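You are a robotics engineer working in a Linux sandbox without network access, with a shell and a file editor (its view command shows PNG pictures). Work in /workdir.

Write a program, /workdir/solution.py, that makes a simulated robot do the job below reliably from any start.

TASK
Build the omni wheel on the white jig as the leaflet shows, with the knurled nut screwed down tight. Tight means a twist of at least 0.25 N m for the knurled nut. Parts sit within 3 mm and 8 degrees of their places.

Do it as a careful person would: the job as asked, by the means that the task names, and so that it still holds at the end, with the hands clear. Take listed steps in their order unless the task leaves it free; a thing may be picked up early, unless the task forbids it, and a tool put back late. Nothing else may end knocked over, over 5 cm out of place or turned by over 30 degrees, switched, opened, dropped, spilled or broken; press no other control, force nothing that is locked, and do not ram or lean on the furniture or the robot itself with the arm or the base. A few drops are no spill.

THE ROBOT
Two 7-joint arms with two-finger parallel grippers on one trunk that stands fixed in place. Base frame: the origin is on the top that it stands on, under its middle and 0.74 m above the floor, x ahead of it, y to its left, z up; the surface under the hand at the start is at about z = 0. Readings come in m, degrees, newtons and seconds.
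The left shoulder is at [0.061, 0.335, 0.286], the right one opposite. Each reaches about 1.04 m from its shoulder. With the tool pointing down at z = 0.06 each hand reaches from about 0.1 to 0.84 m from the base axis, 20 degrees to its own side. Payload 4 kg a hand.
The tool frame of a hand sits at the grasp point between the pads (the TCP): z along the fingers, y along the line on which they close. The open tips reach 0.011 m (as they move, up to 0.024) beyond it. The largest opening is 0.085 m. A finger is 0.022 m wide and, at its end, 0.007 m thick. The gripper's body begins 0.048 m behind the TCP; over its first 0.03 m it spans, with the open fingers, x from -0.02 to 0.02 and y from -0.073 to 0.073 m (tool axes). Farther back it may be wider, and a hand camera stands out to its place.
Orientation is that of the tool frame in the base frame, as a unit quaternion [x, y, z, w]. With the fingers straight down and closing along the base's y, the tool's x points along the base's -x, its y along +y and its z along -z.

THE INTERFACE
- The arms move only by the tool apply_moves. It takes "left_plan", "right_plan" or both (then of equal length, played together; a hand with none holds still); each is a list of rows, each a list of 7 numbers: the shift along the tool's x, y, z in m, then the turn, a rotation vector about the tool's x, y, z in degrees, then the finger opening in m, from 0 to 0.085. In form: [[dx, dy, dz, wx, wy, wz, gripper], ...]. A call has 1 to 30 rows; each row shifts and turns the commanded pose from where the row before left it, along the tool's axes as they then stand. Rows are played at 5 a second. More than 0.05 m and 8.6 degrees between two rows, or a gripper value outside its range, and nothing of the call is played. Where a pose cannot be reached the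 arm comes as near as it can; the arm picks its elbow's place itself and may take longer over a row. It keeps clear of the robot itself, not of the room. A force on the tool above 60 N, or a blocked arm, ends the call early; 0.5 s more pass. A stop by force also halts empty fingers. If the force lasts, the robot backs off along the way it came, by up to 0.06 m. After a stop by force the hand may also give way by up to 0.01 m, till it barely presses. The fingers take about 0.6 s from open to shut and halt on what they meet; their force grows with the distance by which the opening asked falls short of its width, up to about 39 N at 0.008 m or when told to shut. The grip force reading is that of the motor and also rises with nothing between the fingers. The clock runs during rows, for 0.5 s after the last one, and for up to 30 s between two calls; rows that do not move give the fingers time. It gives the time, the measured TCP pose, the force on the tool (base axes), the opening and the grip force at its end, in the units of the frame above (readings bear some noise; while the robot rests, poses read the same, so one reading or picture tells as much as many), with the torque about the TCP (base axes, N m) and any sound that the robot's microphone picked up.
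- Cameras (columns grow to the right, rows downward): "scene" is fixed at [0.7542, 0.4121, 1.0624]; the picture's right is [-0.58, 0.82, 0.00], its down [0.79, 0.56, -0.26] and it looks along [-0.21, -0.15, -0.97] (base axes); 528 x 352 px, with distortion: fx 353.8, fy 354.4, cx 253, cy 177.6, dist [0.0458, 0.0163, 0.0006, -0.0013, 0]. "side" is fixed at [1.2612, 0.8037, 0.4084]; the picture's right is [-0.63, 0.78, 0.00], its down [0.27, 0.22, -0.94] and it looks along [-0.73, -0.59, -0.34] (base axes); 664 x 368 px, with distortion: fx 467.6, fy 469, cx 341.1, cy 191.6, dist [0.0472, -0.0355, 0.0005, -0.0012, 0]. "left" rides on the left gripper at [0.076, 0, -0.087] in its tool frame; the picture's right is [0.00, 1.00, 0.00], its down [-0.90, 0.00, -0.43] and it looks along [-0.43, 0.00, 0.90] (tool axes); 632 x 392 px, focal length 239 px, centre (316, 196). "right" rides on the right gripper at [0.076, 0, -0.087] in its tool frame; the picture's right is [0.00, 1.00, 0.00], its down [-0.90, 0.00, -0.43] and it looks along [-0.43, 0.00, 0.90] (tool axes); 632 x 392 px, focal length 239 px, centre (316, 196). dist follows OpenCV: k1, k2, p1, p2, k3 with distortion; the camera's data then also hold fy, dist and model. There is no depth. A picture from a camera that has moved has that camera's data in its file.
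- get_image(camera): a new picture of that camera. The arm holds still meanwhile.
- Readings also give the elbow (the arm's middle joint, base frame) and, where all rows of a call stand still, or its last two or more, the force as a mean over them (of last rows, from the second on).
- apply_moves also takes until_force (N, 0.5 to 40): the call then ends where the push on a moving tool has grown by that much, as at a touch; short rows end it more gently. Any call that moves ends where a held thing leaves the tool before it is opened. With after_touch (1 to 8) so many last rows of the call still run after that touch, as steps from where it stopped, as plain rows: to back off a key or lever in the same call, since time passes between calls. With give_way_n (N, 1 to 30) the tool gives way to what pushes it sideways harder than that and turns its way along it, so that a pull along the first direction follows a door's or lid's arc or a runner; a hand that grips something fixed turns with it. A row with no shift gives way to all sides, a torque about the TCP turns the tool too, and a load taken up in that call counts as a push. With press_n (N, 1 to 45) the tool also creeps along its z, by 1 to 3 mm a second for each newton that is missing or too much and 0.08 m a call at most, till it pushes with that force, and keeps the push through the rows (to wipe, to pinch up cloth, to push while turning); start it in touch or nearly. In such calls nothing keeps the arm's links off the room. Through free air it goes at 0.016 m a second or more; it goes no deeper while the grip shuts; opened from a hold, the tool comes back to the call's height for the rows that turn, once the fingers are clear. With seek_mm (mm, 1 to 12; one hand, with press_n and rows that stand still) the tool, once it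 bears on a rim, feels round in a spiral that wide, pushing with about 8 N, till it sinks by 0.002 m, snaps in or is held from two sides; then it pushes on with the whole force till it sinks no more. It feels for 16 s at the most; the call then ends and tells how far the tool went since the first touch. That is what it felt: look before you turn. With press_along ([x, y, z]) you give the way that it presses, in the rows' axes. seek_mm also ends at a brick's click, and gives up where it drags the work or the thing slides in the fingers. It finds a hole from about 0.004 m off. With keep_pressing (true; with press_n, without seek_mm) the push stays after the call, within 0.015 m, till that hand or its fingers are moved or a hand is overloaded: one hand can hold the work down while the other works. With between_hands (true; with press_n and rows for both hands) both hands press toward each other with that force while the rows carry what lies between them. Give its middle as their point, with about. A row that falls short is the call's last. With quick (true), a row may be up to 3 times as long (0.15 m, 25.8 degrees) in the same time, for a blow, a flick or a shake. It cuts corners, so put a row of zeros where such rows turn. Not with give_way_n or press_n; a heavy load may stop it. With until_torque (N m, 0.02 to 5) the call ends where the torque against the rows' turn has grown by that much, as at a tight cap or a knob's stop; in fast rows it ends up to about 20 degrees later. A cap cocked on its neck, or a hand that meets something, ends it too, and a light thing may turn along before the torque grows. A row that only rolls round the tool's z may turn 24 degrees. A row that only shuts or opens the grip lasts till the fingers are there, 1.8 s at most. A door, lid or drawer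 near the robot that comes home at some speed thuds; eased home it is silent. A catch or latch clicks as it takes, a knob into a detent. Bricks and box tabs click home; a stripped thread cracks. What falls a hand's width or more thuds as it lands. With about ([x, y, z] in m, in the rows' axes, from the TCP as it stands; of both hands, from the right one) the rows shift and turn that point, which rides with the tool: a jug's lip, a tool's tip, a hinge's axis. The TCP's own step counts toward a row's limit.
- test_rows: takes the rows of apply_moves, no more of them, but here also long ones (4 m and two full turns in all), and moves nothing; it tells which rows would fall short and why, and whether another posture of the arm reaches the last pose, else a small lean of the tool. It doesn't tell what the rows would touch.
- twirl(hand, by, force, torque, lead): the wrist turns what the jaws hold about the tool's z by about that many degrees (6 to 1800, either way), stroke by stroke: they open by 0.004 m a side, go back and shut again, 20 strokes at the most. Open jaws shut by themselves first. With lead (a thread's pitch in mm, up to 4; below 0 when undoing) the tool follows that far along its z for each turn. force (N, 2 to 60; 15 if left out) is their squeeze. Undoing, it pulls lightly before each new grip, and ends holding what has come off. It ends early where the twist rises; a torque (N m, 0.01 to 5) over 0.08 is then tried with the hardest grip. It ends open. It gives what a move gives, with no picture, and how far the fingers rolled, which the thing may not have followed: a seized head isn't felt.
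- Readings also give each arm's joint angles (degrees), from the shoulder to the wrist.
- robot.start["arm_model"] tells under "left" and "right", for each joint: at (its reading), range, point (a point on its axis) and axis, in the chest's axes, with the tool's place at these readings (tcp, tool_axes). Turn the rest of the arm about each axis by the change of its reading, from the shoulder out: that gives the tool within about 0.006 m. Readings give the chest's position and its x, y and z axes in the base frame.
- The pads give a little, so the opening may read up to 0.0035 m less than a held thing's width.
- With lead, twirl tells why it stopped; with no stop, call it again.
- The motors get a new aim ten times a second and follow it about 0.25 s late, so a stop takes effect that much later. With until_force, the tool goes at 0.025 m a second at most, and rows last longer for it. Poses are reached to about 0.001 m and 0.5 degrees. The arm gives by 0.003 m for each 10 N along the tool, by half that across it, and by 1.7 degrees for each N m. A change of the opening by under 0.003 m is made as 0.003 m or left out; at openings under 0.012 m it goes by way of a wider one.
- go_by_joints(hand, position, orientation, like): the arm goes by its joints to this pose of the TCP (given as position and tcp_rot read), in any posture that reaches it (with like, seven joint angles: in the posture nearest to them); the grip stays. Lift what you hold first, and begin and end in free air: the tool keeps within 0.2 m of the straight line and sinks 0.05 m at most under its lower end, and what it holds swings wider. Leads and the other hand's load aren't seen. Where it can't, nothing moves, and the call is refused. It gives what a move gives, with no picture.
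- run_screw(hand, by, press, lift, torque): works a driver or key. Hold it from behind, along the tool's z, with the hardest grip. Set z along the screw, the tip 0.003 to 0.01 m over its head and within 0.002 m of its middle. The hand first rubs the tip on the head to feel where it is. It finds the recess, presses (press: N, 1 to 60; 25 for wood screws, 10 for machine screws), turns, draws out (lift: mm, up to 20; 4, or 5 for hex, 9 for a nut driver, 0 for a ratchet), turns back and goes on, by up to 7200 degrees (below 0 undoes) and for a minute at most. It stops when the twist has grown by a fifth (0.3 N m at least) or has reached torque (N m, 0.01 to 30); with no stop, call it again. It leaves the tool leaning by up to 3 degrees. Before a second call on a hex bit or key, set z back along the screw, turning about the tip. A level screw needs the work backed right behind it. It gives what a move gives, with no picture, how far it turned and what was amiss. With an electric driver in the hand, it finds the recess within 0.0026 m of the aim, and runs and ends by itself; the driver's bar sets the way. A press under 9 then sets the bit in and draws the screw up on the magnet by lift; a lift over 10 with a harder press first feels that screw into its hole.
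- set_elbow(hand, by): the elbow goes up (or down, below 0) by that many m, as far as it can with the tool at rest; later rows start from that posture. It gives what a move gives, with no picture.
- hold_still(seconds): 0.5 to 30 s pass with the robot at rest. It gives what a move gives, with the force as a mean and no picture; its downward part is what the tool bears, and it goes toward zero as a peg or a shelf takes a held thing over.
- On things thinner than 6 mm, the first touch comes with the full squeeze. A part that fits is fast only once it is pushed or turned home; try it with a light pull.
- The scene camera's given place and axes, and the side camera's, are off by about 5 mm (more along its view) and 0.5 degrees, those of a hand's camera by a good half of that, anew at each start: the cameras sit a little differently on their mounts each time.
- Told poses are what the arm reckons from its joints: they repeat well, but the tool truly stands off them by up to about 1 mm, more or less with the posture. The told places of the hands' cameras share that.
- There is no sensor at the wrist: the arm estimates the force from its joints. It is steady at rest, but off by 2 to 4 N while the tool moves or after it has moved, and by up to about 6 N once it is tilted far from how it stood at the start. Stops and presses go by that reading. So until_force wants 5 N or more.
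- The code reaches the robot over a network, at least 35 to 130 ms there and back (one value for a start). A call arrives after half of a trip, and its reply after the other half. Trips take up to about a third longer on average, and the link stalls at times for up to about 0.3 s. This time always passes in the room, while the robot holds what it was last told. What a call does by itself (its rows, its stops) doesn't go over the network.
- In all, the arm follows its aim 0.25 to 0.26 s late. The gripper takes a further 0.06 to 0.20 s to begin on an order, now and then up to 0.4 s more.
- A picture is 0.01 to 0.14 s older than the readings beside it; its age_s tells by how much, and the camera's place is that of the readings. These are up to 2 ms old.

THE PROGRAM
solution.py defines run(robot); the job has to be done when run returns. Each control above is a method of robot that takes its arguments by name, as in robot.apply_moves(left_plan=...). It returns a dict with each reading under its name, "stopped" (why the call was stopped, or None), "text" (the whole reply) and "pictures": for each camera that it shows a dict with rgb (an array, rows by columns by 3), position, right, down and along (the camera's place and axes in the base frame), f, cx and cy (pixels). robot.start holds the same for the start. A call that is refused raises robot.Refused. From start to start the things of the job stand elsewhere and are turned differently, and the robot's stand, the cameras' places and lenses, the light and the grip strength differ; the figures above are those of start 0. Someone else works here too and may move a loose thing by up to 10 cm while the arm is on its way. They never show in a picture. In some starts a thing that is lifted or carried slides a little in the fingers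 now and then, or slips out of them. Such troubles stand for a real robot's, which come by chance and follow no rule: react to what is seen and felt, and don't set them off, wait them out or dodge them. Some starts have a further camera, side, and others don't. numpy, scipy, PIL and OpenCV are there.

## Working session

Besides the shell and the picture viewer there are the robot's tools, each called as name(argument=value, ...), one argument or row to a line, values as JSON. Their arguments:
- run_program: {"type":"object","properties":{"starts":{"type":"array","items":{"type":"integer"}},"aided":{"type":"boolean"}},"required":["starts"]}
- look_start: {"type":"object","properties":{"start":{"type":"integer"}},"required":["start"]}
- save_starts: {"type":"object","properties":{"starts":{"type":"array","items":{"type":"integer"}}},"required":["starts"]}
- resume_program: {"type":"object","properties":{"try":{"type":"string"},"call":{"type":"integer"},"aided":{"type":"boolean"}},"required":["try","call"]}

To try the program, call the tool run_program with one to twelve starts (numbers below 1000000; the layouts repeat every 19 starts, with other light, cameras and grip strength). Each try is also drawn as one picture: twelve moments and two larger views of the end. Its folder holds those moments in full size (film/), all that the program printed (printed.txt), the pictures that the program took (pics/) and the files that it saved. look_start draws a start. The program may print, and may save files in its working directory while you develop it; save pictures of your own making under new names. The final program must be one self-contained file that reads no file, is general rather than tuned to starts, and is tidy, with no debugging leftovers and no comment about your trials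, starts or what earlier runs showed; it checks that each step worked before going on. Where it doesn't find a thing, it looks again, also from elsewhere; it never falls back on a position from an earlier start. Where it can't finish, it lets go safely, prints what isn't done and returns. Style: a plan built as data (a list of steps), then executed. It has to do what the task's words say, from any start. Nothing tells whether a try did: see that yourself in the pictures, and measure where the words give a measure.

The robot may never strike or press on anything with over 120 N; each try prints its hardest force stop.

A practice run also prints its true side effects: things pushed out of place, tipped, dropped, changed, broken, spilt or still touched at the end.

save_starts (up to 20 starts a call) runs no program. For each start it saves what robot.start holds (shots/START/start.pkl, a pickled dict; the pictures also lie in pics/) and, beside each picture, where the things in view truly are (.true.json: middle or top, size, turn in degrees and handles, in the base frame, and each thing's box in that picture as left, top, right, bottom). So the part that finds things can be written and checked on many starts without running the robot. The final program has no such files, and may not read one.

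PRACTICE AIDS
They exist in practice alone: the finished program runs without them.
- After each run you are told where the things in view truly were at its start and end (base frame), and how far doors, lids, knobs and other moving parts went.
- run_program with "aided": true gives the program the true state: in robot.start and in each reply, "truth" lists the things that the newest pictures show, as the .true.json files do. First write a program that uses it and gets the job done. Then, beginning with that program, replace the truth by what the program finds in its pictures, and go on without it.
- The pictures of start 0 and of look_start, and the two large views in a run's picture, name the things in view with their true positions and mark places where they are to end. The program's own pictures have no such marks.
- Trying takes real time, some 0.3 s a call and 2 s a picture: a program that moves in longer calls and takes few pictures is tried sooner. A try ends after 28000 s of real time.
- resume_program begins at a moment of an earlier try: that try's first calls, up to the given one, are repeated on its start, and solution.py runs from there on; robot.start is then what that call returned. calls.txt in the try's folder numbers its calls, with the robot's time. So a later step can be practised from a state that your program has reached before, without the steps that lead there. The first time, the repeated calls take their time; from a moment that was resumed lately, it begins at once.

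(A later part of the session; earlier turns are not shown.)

```bash
cd /workdir; cat dev/e2_job.py
```

```text
# ---------------------------------------------------------------- the job

HOME = (0.47, 0.25, 90)
LOOKOUTS = [  # rounds of places to look from: x, y and the way of the tool's x, as for the left hand
    [(0.27, 0.2, 90), HOME, (0.66, 0.22, 90)],
    [(0.62, 0.08, 90), (0.35, 0.07, 90)],
    [(0.36, 0.2, 0), (0.64, 0.3, 0), (0.5, 0.15, -90)],
]
ROUND_ABOUT = [(0, 0.1, 0), (90, 0.1, 0), (-90, 0.1, 0)]
LOOKOUT_HEIGHT, TRIES, ON_SEAT, PITCH = 0.31, 8, 2.5 * MM, 1.75 * MM
SURE_COLOUR = 0.78  # the shadow in an empty pocket is partly as black as a roller
TWISTS = [0.45] * 9 + [0.3] * 4  # N m, one for each go at the nut; a weak grip slips short of the higher one


class Job:
    def __init__(self, robot):
        self.robot, self.room, self.to_do = robot, Room(), list(PLAN)
        self.arms, pictures = [Arm(robot, "left"), Arm(robot, "right")], robot.start["pictures"]
        views = [View(pictures["scene"])] + [View(pictures[arm.hand], arm) for arm in self.arms]
        found = sightings(views, ["jig"], 0.6)
        if found and found[0].pose[1, 3] < 0:
            self.arms.reverse()
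        self.arm, self.held, self.in_hand = self.arms[0], None, None

    # ---- getting to know the table

    def prepare(self, _):
        """Gives the job to the arm on the jig's side, parks the other one and finds all the things."""
        room = self.room
        for self.arm, idle in (self.arms, self.arms[::-1]):
            up, parked = raised(idle.aim, LOOKOUT_HEIGHT), pose((0.376, 0.17 * idle.side, 0.45), idle.aim[:3, :3])
            idle.move(*filter(idle.reaches, [up]), parked)
            self.arm.move(raised(self.arm.aim, LOOKOUT_HEIGHT))
            for views in self.look_round():
                for sighting in sightings(views, ["jig"], 0.65)[:1]:
                    room.things = [Thing("jig", sighting.pose)]
                    room.survey(views, self.wanted())
                    self.calibrate()
                    for view in views:
                        view.correct(self.arm.mount)
                    if not room.survey(views, self.wanted()):
                        self.search()
                    return room.note_rails()
        raise Trouble("the jig isn't found")

    def wanted(self):
        return [step.kind for step in self.to_do if step.kind]

    def go_to_lookout(self, x, y, yaw):
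        self.travel(pose((x, y * self.arm.side, LOOKOUT_HEIGHT), tool_axes(yaw * self.arm.side)), WIDE)

    def look_round(self):
        """Looks over the table from more and more places, and gives all the views after each round."""
        views = []
        for places in LOOKOUTS:
            for place in places:
                self.go_to_lookout(*place)
                views.append(self.arm.look())
                keep(views[-1])  # dev
            yield views

    def search(self):
        """Looks for the loose parts anew, if need be from every place. Returns the views."""
        for views in self.look_round():
            if self.room.survey(views, self.wanted()):
                break
        return views

    def look_at(self, place, stances):
        """Gives views of a place, from those stances that are free: each a yaw, a height and a shift ahead."""
        arm = self.arm
        ahead = bearing(place - arm.shoulder)
        for yaw, height, beyond in stances:
            tool = pose(place + UP * height + heading(ahead) * beyond, tool_axes(ahead + yaw * arm.side))
            if arm.reaches(tool) and hand_solid(WIDE).gap(tool, self.room.obstacles()) > 0.005:
                self.travel(tool, WIDE)
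                yield arm.look()

    def find_fallen(self, kind, views):
        """Seeks a part that may lie askew on something: by its colour in these views, then from close by."""
        room, shape = self.room, SHAPES[kind]
        look_alikes = [room.leaflet, room.tray]
        look_alikes += [thing.cloud() for thing in room.things if LOOKS[thing.kind].colour == LOOKS[kind].colour]
        top = cv2.morphologyEx(np.uint8(seen_as(views, "table").max(0) > 0.5), cv2.MORPH_CLOSE, np.ones((41, 41)))
        spots = np.concatenate([COARSE.points[::3, ::3][top[::3, ::3] > 0] + UP * z for z in (0.01, 0.03, 0.05, 0.07)])
        thing = Thing(kind, lies_by_colour(views, kind, spots, look_alikes)[0])
        room.things.append(thing)
        close = list(self.look_at(thing.place * [1, 1, 0] + UP * 0.04, ROUND_ABOUT))
        lies = lies_by_colour(views + close, kind, thing.place + box(*[(-0.03, 0.03)] * 3, 0.004), look_alikes)
        fit = max((Fit(close or views, shape, lie, (2, 2, 2, 4, 4, 4), others=room.around(thing)) for lie in lies[:20]),
                  key=lambda fit: fit.quality)
        fallen(self, kind, views, close, fit)  # dev
        thing.pose = fit.pose
        if fit.quality < GOOD_FIT:
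            room.things.remove(thing)

    def calibrate(self):
        """Finds how the hand's camera sits, from pictures of the jig taken from several sides."""
        arm, jig = self.arm, self.room.jig
        views = list(self.look_at(jig.place, [(90, 0.1, 0), (90, 0.1, -0.14), (90, 0.1, 0.14),
                                              (0, 0.12, 0.02), (0, 0.12, -0.09), (-90, 0.1, 0)]))
        jig.pose = max((Fit(views[:1], jig.shape, jig.pose @ level(yaw=yaw), (4, 4, 4, 0, 0, 4))
                        for yaw in range(0, 72, 12)), key=lambda fit: fit.quality).pose
        for spread in (4, 1):
            fits = [Fit([view], jig.shape, jig.pose, (spread, spread, spread, 0.3, 0.3, 1.5),
                        others=self.room.around(jig)) for view in views]
            for fit in fits * (spread == 1): note("calibrate", "jig", fit, fit.views[0])  # dev
            fits = [fit for fit in fits if fit.quality > GOOD_FIT]
            if len(fits) < 3:
                raise Trouble("the jig isn't seen well")
            arm.mount, jig.pose = camera_mount(fits)
        print("mount", (arm.mount * [1000, 1000, 1000, 1, 1, 1]).round(2), (jig.place * 1000).round(2), yaw_of(jig.pose))  # dev

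    # ---- moving and measuring

    def travel(self, goal, opening=None):
        arm = self.arm
        if opening and opening < arm.width - 0.005:
            arm.grip(opening)
        arm.opening = opening or arm.opening
        solid = hand_solid(max(arm.width, arm.opening), (self.held.shape, self.in_hand) if self.held else None)
        arm.move(*self.room.route(arm, goal, solid, self.held))

    def measure(self, view, thing, spread, odd_lies=(), least_colour=0.5):
        """Fits a thing near its known pose, else in odd lies, and notes the new pose if the picture bears it out."""
        def worth(fit):
            return fit.quality * colour_share(thing.kind, fit) ** 3

        if self.held:
            self.held.pose = view.tool @ self.in_hand
        others = self.room.around(thing)
        fits = (Fit([view], thing.shape, guess, spread, turn(UP * yaw_of(guess)), others)
                for guess, spread in [(thing.pose, spread), *odd_lies])
        fit = next(fits)
        if worth(fit) < SURE_FIT:
            fit = likeliest([fit, *fits], 0.06, worth)
        note("measure", thing.kind, fit, view)  # dev
        if fit.guess is not thing.pose: print("      ODD tilt", round(angle_between(fit.pose[:3, 2], UP)))  # dev
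        if fit.quality < GOOD_FIT or colour_share(thing.kind, fit) < least_colour:
            print("      rejected")  # dev
            return False
        self.room.update(thing, fit.pose)
        return True

    def fit_held(self, view, in_hand):
        """Fits the part in the hand. It may have slid there, so a wide search competes with a close one."""
        thing = self.held
        spread = (1, 0.3, 0.6, 0, 0.7, 0.5) if thing.kind == "roller" else (1.5, 1, 1.5, 1, 2, 1.5)
        close, wide = (Fit([view], thing.shape, view.tool @ in_hand, spread, view.tool[:3, :3])
                       for spread in (spread, (4, 0.3, 4, 0, 7, 0.5)))
        tag = "" if in_hand is self.in_hand else "U"; note("held" + tag, thing.kind, close, view); note("wide" + tag, thing.kind, wide, view)  # dev
        if likeliest([close, wide], 0.1) is wide: print("      SLID")  # dev
        return likeliest([close, wide], 0.1)

    def measure_held(self, view):
        """Notes how the part lies in the hand, if the picture shows that."""
        fit = self.fit_held(view, self.in_hand)
        if fit.quality > GOOD_FIT:
            self.in_hand = inverse(view.tool) @ fit.pose
        return fit.quality > GOOD_FIT

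    def holds_upturned(self):
        view = self.arm.look()
        return self.fit_held(view, self.in_hand @ UPTURNED).quality > self.fit_held(view, self.in_hand).quality

    # ---- taking and putting down

    def best_grasp(self, thing):
        """The handiest grasp that the arm reaches and that is clear of other things, if there is one."""
        def drawbacks(grasp):
            effort = tilt_of(grasp.tool) + arm.swing(grasp.tool) / 100
            return not arm.reaches(grasp.tool), room.bumps_at(grasp.tool), grasp.awkward, effort

        def within_reach(tool):
            return (tilt_of(tool) < MOST_TILT + 1 and arm.can_stand(tool, spare=-0.013)
                    and arm.reaches(backed(tool, 0.06)) and arm.reaches(shifted(tool, UP * 0.09)))

        arm, room, table = self.arm, self.room, min(0.0, thing.place[2])
        options = [grasp._replace(tool=thing.pose @ grasp.tool) for grasp in GRASPS[thing.kind]]
        options = sorted((grasp for grasp in options if within_reach(grasp.tool)), key=drawbacks)
        for margin in (0.01, 0.003):
            obstacles = room.obstacles(thing, thing.kind == "roller", margin)
            for grasp in options:
                hands = hand_solid(grasp.opening), hand_solid(grasp.width)
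                if all(hand.gap(grasp.tool, obstacles, table) > MM for hand in hands):
                    return grasp
        return None

    def choose(self, kind):
        """The loose part of this kind that lies nearest to the jig and can be taken."""
        for thing in sorted(self.room.loose(kind), key=lambda thing: length(thing.place - self.room.jig.place)):
            if self.best_grasp(thing):
                return thing
        raise Trouble(f"no {kind} is found that can be taken")

    def approach(self, thing):
        """Goes over a part and looks at it from close by. Returns the grasp for it."""
        arm, grasp = self.arm, self.best_grasp(thing)
        spread = (0.7, 0.7, 0, 0, 0, 0) if thing.base else (3, 3, 0.3, 0, 0, 4 * (thing.kind not in DISCS))
        for _ in range(4):
            if grasp is None:
                raise Trouble(f"the {thing.kind} can't be reached")
            self.travel(backed(grasp.tool, 0.06), grasp.opening)
            if not self.measure(arm.look(), thing, spread, () if thing.base else thing.odd_lies()):
                raise Trouble(f"the {thing.kind} isn't where it was")
            before, grasp = grasp, self.best_grasp(thing)
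            if grasp and grasp.width == before.width and alike(grasp.tool, before.tool, 0.008, 20):
                return grasp
        raise Trouble(f"the {thing.kind} doesn't stay put")

    def reach_for(self, thing):
        """Brings the open fingers down on both sides of a part. Returns the grasp."""
        arm, grasp = self.arm, self.approach(thing)
        arm.move(backed(grasp.tool, 0.025))
        for height in (0.008, 0.0):
            arm.move(backed(grasp.tool, height), pace=0.01, touching=True)
            say("down", height, arm, backed(grasp.tool, height))  # dev
            if carry(inverse(grasp.tool), arm.tool[:3, 3])[2] < -height - 0.0025:
                self.room.bumps.append(grasp.tool)
                raise Trouble(f"the fingers met something beside the {thing.kind}")
        return grasp

    def take(self, thing):
        """Grips a part and lifts it. Tells whether it can be built in as it is held."""
        arm, grasp = self.arm, self.reach_for(thing)
        in_hand, lay_flat = inverse(arm.tool) @ thing.pose, angle_between(thing.pose[:3, 2], UP) < 10
        arm.grip(0.0)
        say("gripped", thing.kind, arm, grasp.tool, round(tilt_of(grasp.tool)), grasp.awkward)  # dev
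        try:
            if not -7 * MM < arm.width - grasp.width < 3.5 * MM:
                raise Trouble(f"the fingers didn't close on the {thing.kind}")
            arm.holding = arm.width
            arm.move(shifted(grasp.tool, UP * 0.015), pace=0.005, touching=True, until_force=20)
        except Trouble:
            arm.grip(grasp.opening)
            self.room.bumps.append(grasp.tool)
            raise
        if thing.kind == "roller" and not grasp.awkward:  # the fingers have centred it and turned it straight
            in_hand = pose(in_hand[:3, 3] * [1, 0, 1], turn([180, 0, 0]) @ turn(UP * 90))
        self.held, self.in_hand = thing, in_hand
        arm.move(shifted(grasp.tool, UP * 0.04), pace=0.015)
        return lay_flat and not grasp.awkward

    def lower(self, seat, tool, stages, wiggle=(0, 0, 0)):
        """Lowers the held part stage by stage, and wiggles it where it is held up. Tells whether it got down."""
        arm = self.arm
        arm.move(shifted(tool, UP * stages[0] * MM), pace=0.02)
        for stage in stages[1:]:
            goal = shifted(tool, UP * stage * MM)
            arm.move(goal, pace=0.004, touching=True)
            say("lower", stage, arm, goal)  # dev
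            for x, y, yaw in np.diag(wiggle)[[2, 1, 0]]:
                if (x or y or yaw) and arm.tool[2, 3] > goal[2, 3] + 1.5 * MM:
                    offsets = [level(x * sign * MM, y * sign * MM, 0, yaw * sign) for sign in (1, -1, 0)]
                    arm.move(*(seat @ offset @ inverse(seat) @ goal for offset in offsets), pace=0.0012, touching=True)
                    say("WIGGLE", (x, y, yaw), arm, goal)  # dev
            if arm.tool[2, 3] > goal[2, 3] + 1.8 * MM:
                return False
            if arm.tool[2, 3] < goal[2, 3] + 0.9 * MM:
                arm.settle(0.4)
        return True

    def let_go(self):
        arm, thing = self.arm, self.held
        thing.pose, self.held = arm.tool @ self.in_hand, None
        arm.grip(arm.width + WAYS[thing.kind].release * MM)
        say("let go", thing.kind, arm, arm.aim)  # dev
        self.back_off()

    def back_off(self):
        self.arm.move(backed(self.arm.aim, 0.02), pace=0.007, touching=True)
        self.arm.move(backed(self.arm.aim, 0.04), pace=0.02)

    def tool_to_leave(self):
        """The tool's pose on the held part as that is to lie. An upturned nut is set on its rim, to tip over."""
        if tilt_of(inverse(self.in_hand)) < 100:
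            return inverse(self.in_hand)
        tool = pose(axes=tool_axes(0, (min(ANY_TILT), 0)))
        points = carry(tool @ self.in_hand, self.held.shape.points)
        return shifted(tool, -points[points[:, 2].argmin()] - [self.held.shape.radius, 0, 0])

    def places_aside(self):
        """Poses on free pieces of table where the upright hand reaches the held part; last, where it came from."""
        arm, thing, leaving = self.arm, self.held, self.tool_to_leave()
        obstacles, solid = self.room.obstacles(thing), hand_solid(arm.width + 0.01)
        place, rest = carry(arm.tool, self.in_hand[:3, 3]), -thing.shape.extent[0, 2]
        for turned, spot in itertools.product((0, 60, -60, 120, -120, 180), self.room.free_spots(thing, place)):
            swing = bearing(spot - arm.shoulder) - bearing(place - arm.shoulder)
            seat = level(*spot[:2], rest, yaw_of(arm.tool) - yaw_of(leaving) + swing + turned)
            if (all(arm.reaches(pose(spot + UP * z, tool_axes(0)), 0.02) for z in (0, 0.12))
                    and all(arm.can_stand(shifted(seat @ leaving, UP * z)) for z in (0, 0.04, 0.12))
                    and solid.gap(seat @ leaving, obstacles, table=-0.03) > 0.005):
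                yield seat
        yield thing.home

    def put_aside(self):
        """Puts the held part down by feel on the nearest free place."""
        thing, seat = self.held, next(self.places_aside())
        self.travel(shifted(seat @ self.tool_to_leave(), UP * 0.04))
        stages = (12, 7, 3, 0) if self.measure_held(self.arm.look()) else range(36, -1, -4)
        self.lower(seat, seat @ self.tool_to_leave(), stages)
        self.let_go()
        thing.pose = thing.home = seat

    def take_to_build(self, thing):
        """Takes a part as it has to go in; if need be it is put down and taken anew."""
        for _ in range(5):
            if not self.take(thing):
                self.put_aside()
            elif thing.kind == "nut" and self.holds_upturned():
                self.put_aside()
                thing.pose = thing.pose @ UPTURNED
            else:
                return
        raise Trouble(f"the {thing.kind} can't be held as it has to go in")

    def make_room(self, step):
        """Moves away the loose parts that lie where the wheel or the fingers will be."""
        for thing in self.room.loose():
            cloud = thing.cloud()
            in_the_way = length((cloud - self.room.jig.place)[:, :2]) < np.where(cloud[:, 2] > 0.015, 0.085, 0.066)
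            if thing.kind != step.kind and in_the_way.any() and self.best_grasp(thing):
                self.take(thing)
                self.put_aside()

    # ---- building

    def seat_of(self, step):
        seat = self.room.built(step.base)[0].pose @ step.seat
        return level(*seat[:3, 3], yaw_of(seat))

    def tool_on(self, step):
        """The pose of the tool that puts the held part on the step's seat with the least turning of the hand."""
        tools = [self.seat_of(step) @ turned @ inverse(self.in_hand) for turned in WAYS[step.kind].turns]
        solid, obstacles = hand_solid(self.arm.width), with_margin(self.room.leaflet, 0.005)
        tools = [tool for tool in tools if self.arm.can_stand(tool) and solid.gap(tool, obstacles) > 0]
        if not tools:
            raise Trouble(f"the {step.kind} can't be brought to its place")
        return min(tools, key=self.arm.swing)

    def bring(self, step):
        """Takes the step's part and lowers it onto its seat."""
        arm, way, (base,) = self.arm, WAYS[step.kind], self.room.built(step.base)
        self.make_room(step)
        self.take_to_build(self.choose(step.kind))
        for nudge in (0, 0.7, -0.7, 0):
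            tool = self.tool_on(step)
            self.travel(shifted(tool, (UP * way.hover - heading(yaw_of(tool)) * way.aside) * MM))
            view = arm.look()
            if not self.measure_held(view):
                raise Trouble(f"the {step.kind} isn't seen in the hand")
            if not self.measure(view, base, (1, 1, 0.4, 0.1, 0.1, 0.3 if step.base == "jig" else 2)):
                raise Trouble(f"the {base.kind} isn't seen")
            seat = self.seat_of(step)
            tool = shifted(self.tool_on(step), seat[:3, 1] * nudge * MM)
            arm.move(shifted(tool, UP * way.hover * MM))
            if self.lower(seat, tool, way.stages, way.wiggle):
                return
            arm.move(shifted(tool, UP * way.hover * MM), pace=0.01)
        raise Trouble(f"the {step.kind} doesn't go in")

    def lies_on_seat(self, step, thing):
        """Looks, if need be from several sides, whether a part lies on the step's seat, and notes it if so."""
        (base,), thing.pose = self.room.built(step.base), self.seat_of(step)
        spread = (0.5, 0.7, 0.3, 0.3, 0, 0.7) if thing.kind == "roller" else (1, 1, 1, 0.5, 0.5, 2)
        others = self.look_at(thing.place, ROUND_ABOUT)
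        for view in itertools.chain([self.arm.look()], others):
            if thing.kind == "roller":
                self.measure(view, base, (1, 1, 0.4, 0.1, 0.1, 2))
            thing.pose = seat = self.seat_of(step)
            if self.measure(view, thing, spread, (), SURE_COLOUR) and length(thing.place - seat[:3, 3]) < ON_SEAT:
                print("   seat miss", (carry(inverse(seat), thing.place) * 1000).round(2))  # dev
                thing.base, thing.seat = base, step.seat
                return True
        return False

    def confirm(self, step, thing):
        if not self.lies_on_seat(step, thing):
            raise Trouble(f"the {thing.kind} isn't seen in its place")

    def build(self, step):
        self.bring(step)
        thing = self.held
        self.let_go()
        self.confirm(step, thing)

    def start_nut(self, step):
        """Sets the nut on the end of the stud and gives it its first turn."""
        self.bring(step)
        if length(self.in_hand[:2, 3]) > 2.5 * MM or angle_between(self.in_hand[:3, 2], -UP) > 5:
            raise Trouble("the nut has slid off the axis of the hand")
        self.arm.play([np.zeros(6)] * 8, press_n=5)
        print("   nut touches at", ((self.arm.tool @ self.in_hand)[:3, 3] - self.seat_of(step)[:3, 3]) * 1000)  # dev
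        if (self.arm.tool @ self.in_hand)[2, 3] < self.seat_of(step)[2, 3] - 4 * MM:
            raise Trouble("the nut sinks down the stud and doesn't bear on the thread")
        nut, self.held = self.held, None
        self.arm.twirl(1, PITCH, TWISTS[0])
        self.back_off()
        self.confirm(step, nut)

    def tighten(self, step):
        """Turns the nut till it stops the wrist three times running, and checks that it lies on the washer."""
        (nut,), stops = self.room.built("nut"), 0
        for twist in TWISTS:
            nut.pose = level(*nut.place)
            self.reach_for(nut)
            to_go = max(0.0, nut.place[2] - self.seat_of(step)[2, 3])
            turns = min(to_go / PITCH + 1, 2.0)
            stops = stops + 1 if self.arm.twirl(turns, PITCH, twist) else 0
            nut.pose = shifted(nut.pose, -UP * min(to_go, turns * PITCH))
            self.back_off()
            if stops == 3:
                return self.confirm(step, nut)
        raise Trouble("the nut doesn't get tight")

    # ---- running the plan

    def clear_hand(self):
        """Takes the hand up from the work and puts down what it still holds."""
        arm = self.arm
        if self.held and not arm.holding:
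            self.room.things.remove(self.held)
            self.held = None
            arm.grip(arm.width + 0.006)
        arm.move(shifted(arm.aim, UP * 0.03) if self.held else backed(arm.aim, 0.03), pace=0.01, touching=True)
        arm.move(raised(arm.aim, 0.14), pace=0.02, touching=True)
        arm.settle(1.0)
        if self.held:
            self.put_aside()

    def recover(self, step):
        """Gets ready for another try. Tells whether the step's part is in its place after all."""
        snap(self.robot, self.arm)  # dev
        self.clear_hand()
        self.go_to_lookout(*HOME)
        self.arm.unwind()
        if not step.kind:
            return False
        views = self.search()
        if len(self.room.loose(step.kind)) < self.wanted().count(step.kind):
            thing = Thing(step.kind, self.seat_of(step))
            self.room.things.append(thing)
            if self.lies_on_seat(step, thing):
                return True
            self.room.things.remove(thing)
            self.find_fallen(step.kind, views)
        return False

    def carry_out(self, step):
        print("STEP", step.name, self.arm.reply["t"])  # dev
        for attempt in range(TRIES):
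            try:
                if not (attempt and self.recover(step)):
                    getattr(self, step.action)(step)
                return True
            except (Trouble, self.robot.Refused) as trouble:
                print(f"{step.name}: {trouble}")
        return False

    def withdraw(self):
        for _ in range(TRIES):
            try:
                self.clear_hand()
                return self.arm.move(raised(self.arm.aim, 0.25), touching=True)
            except (Trouble, self.robot.Refused) as trouble:
                print(f"withdrawing: {trouble}")


def camera_mount(fits):
    """The camera's mounting and the jig's pose that agree best with the edges found in all these fits."""
    def misses(values):
        mount, where = values[:6] * [MM, MM, MM, 1, 1, 1], level(*values[6:9] * MM, values[9])
        rows = [values[:3] / 4, values[3:6] / 0.3, [values[8] / 0.1]]
        for fit in fits:
            (edges,) = fit.edges
            edges.view.correct(mount)
            off = ((edges.view.project(carry(where, edges.local)) - edges.pixels) * edges.across).sum(1)
            rows.append((off - fit.target) * np.sqrt(fit.weight) * 0.5)
        return np.concatenate(rows)

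    first = np.r_[np.zeros(6), fits[0].pose[:3, 3] / MM, yaw_of(fits[0].pose)]
    values = least_squares(misses, first, x_scale="jac").x
    misses(values)
    return values[:6] * [MM, MM, MM, 1, 1, 1], level(*values[6:9] * MM, values[9])


def run(robot):
    job = Job(robot)
    while job.to_do and job.carry_out(job.to_do[0]):
        job.to_do.pop(0)
    job.withdraw()
    if job.to_do:
        print("Not done: " + "; ".join(step.name for step in job.to_do) + ".")
    else:
        print("The wheel is built and its nut is tight.")
```

```bash
cd /workdir; cat dev/a_geom.py dev/b1_shapes.py dev/b2_parts.py dev/c1_vision.py
```

```text
"""Builds the omni wheel on its jig: hub, five rollers, middle plate, five rollers, cover, washer, nut.

Every part is found in pictures, fitted with a model of its edges, gripped, measured again in the
hand over its place, lowered by feel and checked. Lengths are in m and angles in degrees, except in
the tables of shapes, which are in mm. A pose is a 4 x 4 matrix in the base frame.
"""
import contextlib
import functools
import itertools
from collections import namedtuple

import cv2
import numpy as np
from scipy.optimize import least_squares
from scipy.spatial import ConvexHull
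from scipy.spatial.transform import Rotation

MM = 0.001
UP = np.array([0.0, 0.0, 1.0])
WIDE = 0.085


class Trouble(Exception):
    """Something didn't go as planned; the step may be tried again."""


# ---------------------------------------------------------------- geometry

def turn(vector):
    return Rotation.from_rotvec(vector, degrees=True).as_matrix()


def turn_of(matrix):
    return Rotation.from_matrix(matrix).as_rotvec(degrees=True)


def heading(angle):
    return np.array([np.cos(np.radians(angle)), np.sin(np.radians(angle)), 0.0])


def bearing(vector):
    return float(np.degrees(np.arctan2(vector[1], vector[0])))


def wrap(angle, period=360.0):
    return (angle + period / 2) % period - period / 2


def length(vectors):
    return np.linalg.norm(vectors, axis=-1)


def unit(vectors):
    return vectors / np.maximum(length(vectors), 1e-12)[..., None]


def ramp(value, zero, one):
    return np.clip((value - zero) / (one - zero), 0.0, 1.0)


def pose(position=(0, 0, 0), axes=np.eye(3)):
    matrix = np.eye(4)
    matrix[:3, :3], matrix[:3, 3] = axes, position
    return matrix


def level(x=0.0, y=0.0, z=0.0, yaw=0.0):
    return pose((x, y, z), turn(UP * yaw))


def shifted(matrix, shift):
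    return pose(shift) @ matrix


def carry(matrix, points):
    return points @ matrix[:3, :3].T + matrix[:3, 3]


def inverse(matrix):
    return np.linalg.inv(matrix)


def yaw_of(matrix):
    return bearing(matrix[:3, 0])


def angle_between(a, b):
    return float(np.degrees(np.arccos(np.clip(a @ b, -1, 1))))


def alike(a, b, distance, angle):
    """Whether two poses differ by less than this distance and this angle."""
    step = inverse(a) @ b
    return length(step[:3, 3]) < distance and length(turn_of(step[:3, :3])) < angle


def box(x, y, z, step):
    """Points that fill the box with these three ranges."""
    ticks = [np.linspace(a, b, int(np.ceil(abs(b - a) / step)) + 1) for a, b in (x, y, z)]
    return np.stack(np.meshgrid(*ticks, indexing="ij"), -1).reshape(-1, 3)


# ---------------------------------------------------------------- shapes of the parts (mm)

def circle(radius, middle=(0, 0), corners=48):
    angles = np.arange(corners) * 2 * np.pi / corners
    return np.c_[np.cos(angles), np.sin(angles)] * radius + middle


def pentagon(apothem):
    return circle(apothem / np.cos(np.pi / 5), corners=5)


def star(half_pocket, first_pocket):
    """A plate's outline, from the line between the middle of a pocket and the middle of an arm."""
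    half = np.c_[half_pocket, np.zeros(len(half_pocket))]
    sector = np.r_[half[::-1] * [1, -1, 1], half]
    return np.concatenate([sector @ turn(UP * (first_pocket + 72 * k)).T for k in range(5)])[:, :2]


def prism(outline, bottom, top, hole=None):
    return [(bottom, outline), (top, outline)], hole


def lathe(profile, hole=None):
    corners = int(np.clip(4 * max(radius for _, radius in profile), 10, 60))
    return [(z, circle(radius, corners=corners)) for z, radius in profile], hole


class Shape:
    """A part's model, made of solids that are stacks of outlines: its edges and what lies inside it."""
    CELL, REACH, SPACING = 0.25, 70.0, 1.6

    def __init__(self, solids, axes=np.eye(3)):
        self.axes = axes
        size = int(2 * self.REACH / self.CELL)
        self.low, self.high = np.full((size, size), 1e3), np.full((size, size), -1e3)
        edges = []
        for levels, hole in solids:
            self._fill(levels, hole)
            edges += self._edges(levels)
            if hole is not None:
                edges += self._edges([(levels[0][0], hole[::-1]), (levels[-1][0], hole[::-1])])
        self.points, self.tangents, self.face_a, self.face_b = np.array(edges).transpose(1, 0, 2) @ axes.T
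        self.points *= MM
        self.sharp = (self.face_a * self.face_b).sum(1) < 0.8
        self.extent = np.array([self.points.min(0), self.points.max(0)])
        self.middle, self.radius = UP * self.extent[:, 2].mean(), length(self.points[:, :2]).max()
        grid = box(*(self.extent + [[1.5 * MM], [-1.5 * MM]]).T, step=np.ptp(self.extent, axis=0).max() / 20)
        inward = -MM * unit(self.face_a + self.face_b)
        self.body, self.skin = grid[self.holds(grid)], (self.points + inward)[self.holds(self.points + 8 * inward)][::3]

    def _fill(self, levels, hole):
        def area(outline):
            corners = np.round(((outline + self.REACH) / self.CELL - 0.5) * 16).astype(np.int32)
            return cv2.fillPoly(np.zeros(self.low.shape, np.uint8), [corners], 1, shift=4) > 0

        for (z0, outline0), (z1, outline1) in zip(levels, levels[1:]):
            inside = area((outline0 + outline1) / 2)
            if hole is not None:
                inside &= ~area(hole)
            self.low[inside] = np.minimum(self.low[inside], z0)
            self.high[inside] = np.maximum(self.high[inside], z1)

    def _edges(self, levels):
        """Points along the edges of a stack, each with its direction and the two faces' normals."""
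        rings = np.array([np.c_[outline, np.full(len(outline), z)] for z, outline in levels])
        onward = np.roll(rings, -1, 1)
        sides = unit(np.cross(onward[:-1] - rings[:-1], rings[1:] - rings[:-1]))
        cap = np.broadcast_to(UP, (1,) + sides.shape[1:])
        lines = [(rings, onward, np.r_[-cap, sides], np.r_[sides, cap]),
                 (rings[:-1], rings[1:], np.roll(sides, 1, 1), sides)]
        samples = []
        for group in lines:
            for start, end, face_a, face_b in zip(*(part.reshape(-1, 3) for part in group)):
                count = max(1, round(length(end - start) / self.SPACING))
                samples += [(start + (end - start) * (k + 0.5) / count, unit(end - start), face_a, face_b)
                            for k in range(count)]
        return samples

    def holds(self, points):
        """Which of these points (m, in the part's frame) lie inside the part."""
        local = points @ self.axes / MM
        cell = np.clip((local[..., :2] + self.REACH) / self.CELL, 0, len(self.low) - 1).astype(int)
        cell = cell[..., 1], cell[..., 0]
        return (self.low[cell] < local[..., 2]) & (local[..., 2] < self.high[cell])


POCKET = [(22.9, 8.85), (37.0, 17.9), (56.9, 17.9), (56.0, 24.45), (53.9, 28.7)]
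SEATED_POCKET = POCKET[:2] + [(47.5, 17.9), (47.5, 24.45), (53.6, 24.45), (53.6, 17.9)] + POCKET[2:]
BARREL = [(z, 12.05 - 2.35 * (z / 16.4) ** 2) for z in np.linspace(-16.4, 16.4, 13)]
SCREWS = [prism(circle(3.3, 36 * heading(72 * k)[:2], 12), 5.2, 6.2) for k in range(5)]

SHAPES = {
    "jig": Shape([lathe([(0, 45.9), (5.2, 45.9)]), lathe([(5.2, 22.1), (20, 22.1)]), prism(pentagon(7.4), 20, 29.5)]
                 + SCREWS),
    "hub": Shape([prism(star(SEATED_POCKET, 0), 0, 11), prism(pentagon(12.7), 11, 42.4),
                  lathe([(42.4, 5.9), (61.6, 5.9), (62.6, 5.1)])]),
    "middle": Shape([prism(star(POCKET, 0), 0, 9.5, pentagon(13.5)),
                     prism(star(SEATED_POCKET, 36), 9.5, 25, pentagon(13.5))]),
    "cover": Shape([prism(star(POCKET, 36), 0, 8, pentagon(13.5))]),
    "washer": Shape([lathe([(0, 20.9), (8, 20.9)], circle(6.6, corners=24))]),
    "nut": Shape([lathe([(0, 15.2), (4, 15.2), (4, 18.6), (14.2, 17.9)], circle(6.6, corners=24))]),
    "roller": Shape([lathe(BARREL), lathe([(-23.2, 2.5), (23.2, 2.5)])], axes=turn([90, 0, 0])),
}
UPTURNED = pose(UP * 14.2 * MM, turn([180, 0, 0]))  # the nut with its collar on top


# ---------------------------------------------------------------- the gripper's shape

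FINGER_WIDTH = 22.0


def tip_reach(opening):
    """How far the finger tips reach beyond the TCP; they move on an arc."""
    return 0.011 + 0.05715 * (np.sqrt(1 - (opening / 2 / 0.05715 - 0.096) ** 2) - 0.7627)


def gripper_blocks(opening):
    """The gripper as convex blocks in the tool frame, each given by its corners."""
    face, tip = opening / 2 / MM, tip_reach(opening) / MM
    sections = [  # half width in x, then corners in (y, z)
        (FINGER_WIDTH / 2, [(face, tip), (face + 6.5, tip), (face, tip - 38), (face + 6.5, tip - 38)]),
        (7.5, [(face + 6, tip - 6.5), (face + 13, tip - 6.5), (face, tip - 45), (face + 13, tip - 45)]),
        (19.5, [(face, tip - 39), (face + 14, tip - 39), (6, -85), (20, -85)]),
        (13.5, [(face + 10, tip - 40), (face + 31, tip - 44), (face + 31, tip - 55), (66, -74), (40, -80)]),
    ]
    blocks = [[(x, side * y, z) for x in (-half, half) for y, z in corners]
              for half, corners in sections for side in (-1, 1)]
    blocks.append([(x, y, z) for x, z in ((-20, -48), (20, -48), (-37, -78), (37, -78)) for y in (-35, 35)])
    return [np.array(block) * MM for block in blocks]


# ---------------------------------------------------------------- pictures

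GOOD_FIT, SURE_FIT = 0.3, 0.52


def camera_of(picture):
    axes = np.array([picture["right"], picture["down"], picture["along"]]).T
    return pose(picture["position"], Rotation.from_matrix(axes).as_matrix())


class View:
    """One picture with its camera. A hand's camera is placed by the tool's pose, and the gripper is masked."""

    def __init__(self, picture, arm=None):
        self.rgb = np.asarray(picture["rgb"], np.float32)
        self.light = (self.rgb / 255) ** 2.2
        self.focal = np.array([picture["f"], picture.get("fy", picture["f"])])
        self.centre = np.array([picture["cx"], picture["cy"]]) - 0.5
        self.bend = np.asarray(picture.get("dist", np.zeros(5)), float)
        self.told = arm.tool @ arm.camera if arm else camera_of(picture)
        self.correct(arm.mount if arm else np.zeros(6))
        self.clear = np.zeros(self.rgb.shape[:2], np.uint8)
        self.clear[2:-2, 2:-2] = 1
        if arm:
            self.tool = arm.tool
            self.opening = arm.width  # dev
            for block in gripper_blocks(arm.width):
                self.cover(carry(arm.tool, block), margin=2 if arm.mount.any() else 10)

    def colours(self):
        return colours_of(self)

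    def correct(self, mount):
        """Applies how the camera truly sits: a shift and a turn, in its own axes."""
        self.camera = self.told @ pose(mount[:3], turn(mount[3:]))
        self.eye = self.camera[:3, 3]

    def project(self, points):
        local = (points - self.eye) @ self.camera[:3, :3]
        flat = np.clip(local[..., :2] / np.maximum(local[..., 2:], 1e-4), -50, 50)
        if self.bend.any():
            k1, k2, p1, p2, k3 = self.bend
            x, y = flat[..., 0], flat[..., 1]
            r2 = np.minimum(x * x + y * y, 1.5)
            flat = flat * (1 + r2 * (k1 + r2 * (k2 + r2 * k3)))[..., None] + np.stack(
                [2 * p1 * x * y + p2 * (r2 + 2 * x * x), p1 * (r2 + 2 * y * y) + 2 * p2 * x * y], -1)
        return flat * self.focal + self.centre

    def outline(self, points):
        return cv2.convexHull(np.round(self.project(points)).astype(np.int32))

    def cover(self, corners, margin):
        """Marks what a convex thing with these corners hides."""
        cv2.fillConvexPoly(self.clear, self.outline(corners), 0)
        cv2.polylines(self.clear, [self.outline(corners)], True, 0, 2 * margin)

    @staticmethod
    def sample(image, pixels, smooth=cv2.INTER_LINEAR):
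        """The image's values at these pixels (any shape by 2); zero outside it."""
        flat = pixels.reshape(-1, 2).astype(np.float32)
        rows = np.resize(flat, (len(flat) // 512 + 1, 512, 2))
        values = cv2.remap(image, rows, None, smooth).reshape(-1, *image.shape[2:])
        return values[:len(flat)].reshape(pixels.shape[:-1] + image.shape[2:])

    def shows(self, points, things=()):
        """Which points are in the picture and hidden neither by the gripper nor by these (shape, pose)."""
        seen = self.sample(self.clear, self.project(points), cv2.INTER_NEAREST) > 0
        steps = np.r_[np.arange(0.7, 20, 0.9), np.arange(20, 80, 2.0)][:, None] * MM
        for shape, where in things:
            local = carry(inverse(where), points[seen])
            rays = unit(carry(inverse(where), self.eye) - local)
            seen[seen] = ~shape.holds(local[:, None] + rays[:, None] * steps).any(1)
        return seen


class Edges:
    """The edges of a shape that a view should show, and the picture's edges that lie near each of them."""
    STEP = 0.5

    def __init__(self, view, shape, where, axes, spread, others):
        rotation = where[:3, :3]
        to_eye = carry(inverse(where), view.eye) - shape.points
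        front_a, front_b = (shape.face_a * to_eye).sum(1) > 0, (shape.face_b * to_eye).sum(1) > 0
        use = np.flatnonzero((front_a != front_b) | (shape.sharp & front_a))
        lifted = shape.points[use] + 0.45 * MM * unit(shape.face_a[use] + shape.face_b[use])
        use = use[view.shows(carry(where, lifted), [(shape, where), *others])]
        points = carry(where, shape.points[use])
        pixels = view.project(points)
        along = unit(view.project(points + shape.tangents[use] @ rotation.T * 0.1 * MM) - pixels)
        across = along[:, ::-1] * [1, -1]
        arms = points - carry(where, shape.middle)
        moves = [np.broadcast_to(axis, arms.shape) for axis in axes.T]
        moves += [np.cross(axis, arms) * np.radians(1) for axis in axes.T]
        self.gain = np.stack([((view.project(points + 0.01 * move * size) - pixels) * across).sum(1) * 100
                              for move, size in zip(moves, spread)], 1)
        self.view, self.local, self.pixels, self.along, self.across = view, shape.points[use], pixels, along, across

    def search(self, reach):
        """Finds the strongest steps in colour within so many pixels across each edge."""
        offsets = np.arange(-reach - 1.5, reach + 1.6, self.STEP)
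        lines = self.pixels[:, None] + self.across[:, None] * offsets[:, None]
        colour = sum(View.sample(self.view.light, lines + self.along[:, None] * side, cv2.INTER_CUBIC)
                     for side in (-1, 0, 1)) / 3
        slope = length(colour[:, 2:] - colour[:, :-2])
        contrast = slope / (colour[:, 1:-1].mean(2) + 0.04)
        before, here, after = slope[:, :-2], slope[:, 1:-1], slope[:, 2:]
        peak = (here > before) & (here >= after) & (View.sample(self.view.clear, lines[:, 2:-2]) > 0)
        strength = peak * contrast[:, 1:-1] ** 2 / (contrast[:, 1:-1] ** 2 + 0.35 ** 2)
        place = offsets[2:-2] + self.STEP * (before - after) / np.minimum(2 * (before + after - 2 * here), -1e-6)
        best = np.argsort(-strength, axis=1)[:, :7]
        self.found, self.strength = np.take_along_axis(place, best, 1), np.take_along_axis(strength, best, 1)


class Fit:
    """The pose near a guess at which a shape's edges lie on the edges in the views.

    spread tells how uncertain the guess is: three shifts (mm) and three turns along the given axes.
    """

    def __init__(self, views, shape, guess, spread, axes=np.eye(3), others=()):
        self.views, self.shape, self.guess, self.axes, self.others = views, shape, guess, axes, others
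        self.spread = np.array(spread, float) * [MM, MM, MM, 1, 1, 1]
        self.state, self.quality, self.pose, self.count = np.zeros(6), 0.0, guess, 0
        for wide, blurs in ((True, (1.5, 1.0)), (False, (1.2, 0.9, 0.7)), (False, (0.7, 0.6, 0.6))):
            if not self._look(wide):
                self.quality = 0.0
                return
            step = self._scan() if wide else np.zeros(6)
            for blur in blurs:
                step = self._refine(step, blur)
            self.state = self.state + step
            self.pose = self._pose_at(self.state)
            self.quality = float(self._match(step, 0.8).max(1).mean())

    def _pose_at(self, state):
        change = state * self.spread
        pivot = carry(self.guess, self.shape.middle)
        return pose(pivot + self.axes @ change[:3], turn(self.axes @ change[3:])) @ shifted(self.guess, -pivot)

    def _look(self, wide):
        self.edges = [Edges(view, self.shape, self.pose, self.axes, self.spread, self.others) for view in self.views]
        self.edges = [edges for edges in self.edges if len(edges.pixels)]
        self.count = sum(len(edges.pixels) for edges in self.edges)
        if self.count < 30:
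            return False
        self.gain = np.concatenate([edges.gain for edges in self.edges])
        self.reach = int(np.clip(3 * np.percentile(length(self.gain), 90), 4, 30)) if wide else 4
        for edges in self.edges:
            edges.search(self.reach)
        self.found = np.concatenate([edges.found for edges in self.edges])
        self.strength = np.concatenate([edges.strength for edges in self.edges])
        return True

    def _match(self, step, blur):
        return self.strength * np.exp(-0.5 * ((self.found - (self.gain @ step)[:, None]) / blur) ** 2)

    def _scan(self):
        """Tries many poses, then more round the best ones."""
        random = np.random.default_rng(0)
        rows = random.permutation(self.count)[:400]
        offsets = np.arange(-self.reach, self.reach + 0.1, Edges.STEP)
        trials = random.normal(size=(2500, 6)) * 1.3
        for blur, keep, jitter in ((max(1.5, self.reach / 9), 40, 0.3), (1.4, 15, 0.12), (1.0, 1, 0.0)):
            miss = (self.found[rows, None] - offsets[:, None]) / blur
            table = (self.strength[rows, None] * np.exp(-0.5 * miss ** 2)).max(2)
            column = np.round((trials @ self.gain[rows].T + self.reach) / Edges.STEP).astype(int)
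            score = table[np.arange(len(rows)), np.clip(column, 0, len(offsets) - 1)].mean(1)
            best = trials[np.argsort(0.003 * (trials ** 2).sum(1) - score)[:keep]]
            trials = np.r_[best, np.repeat(best, 1200 // keep, 0) + random.normal(size=(1200, 6)) * jitter]
        return best[0]

    def _refine(self, step, blur):
        for _ in range(3):
            match = self._match(step, blur)
            self.weight = match.max(1)
            self.target = np.take_along_axis(self.found, match.argmax(1)[:, None], 1)[:, 0]
            pull = self.gain.T * self.weight
            step = np.linalg.solve(pull @ self.gain + np.eye(6), pull @ self.target - self.state)
        return step


def likeliest(fits, lead, worth=lambda fit: fit.quality):
    """The first fit, which is the one from the expected pose, unless another one is better by this lead."""
    return max(fits, key=lambda fit: worth(fit) + lead * (fit is fits[0]))
```

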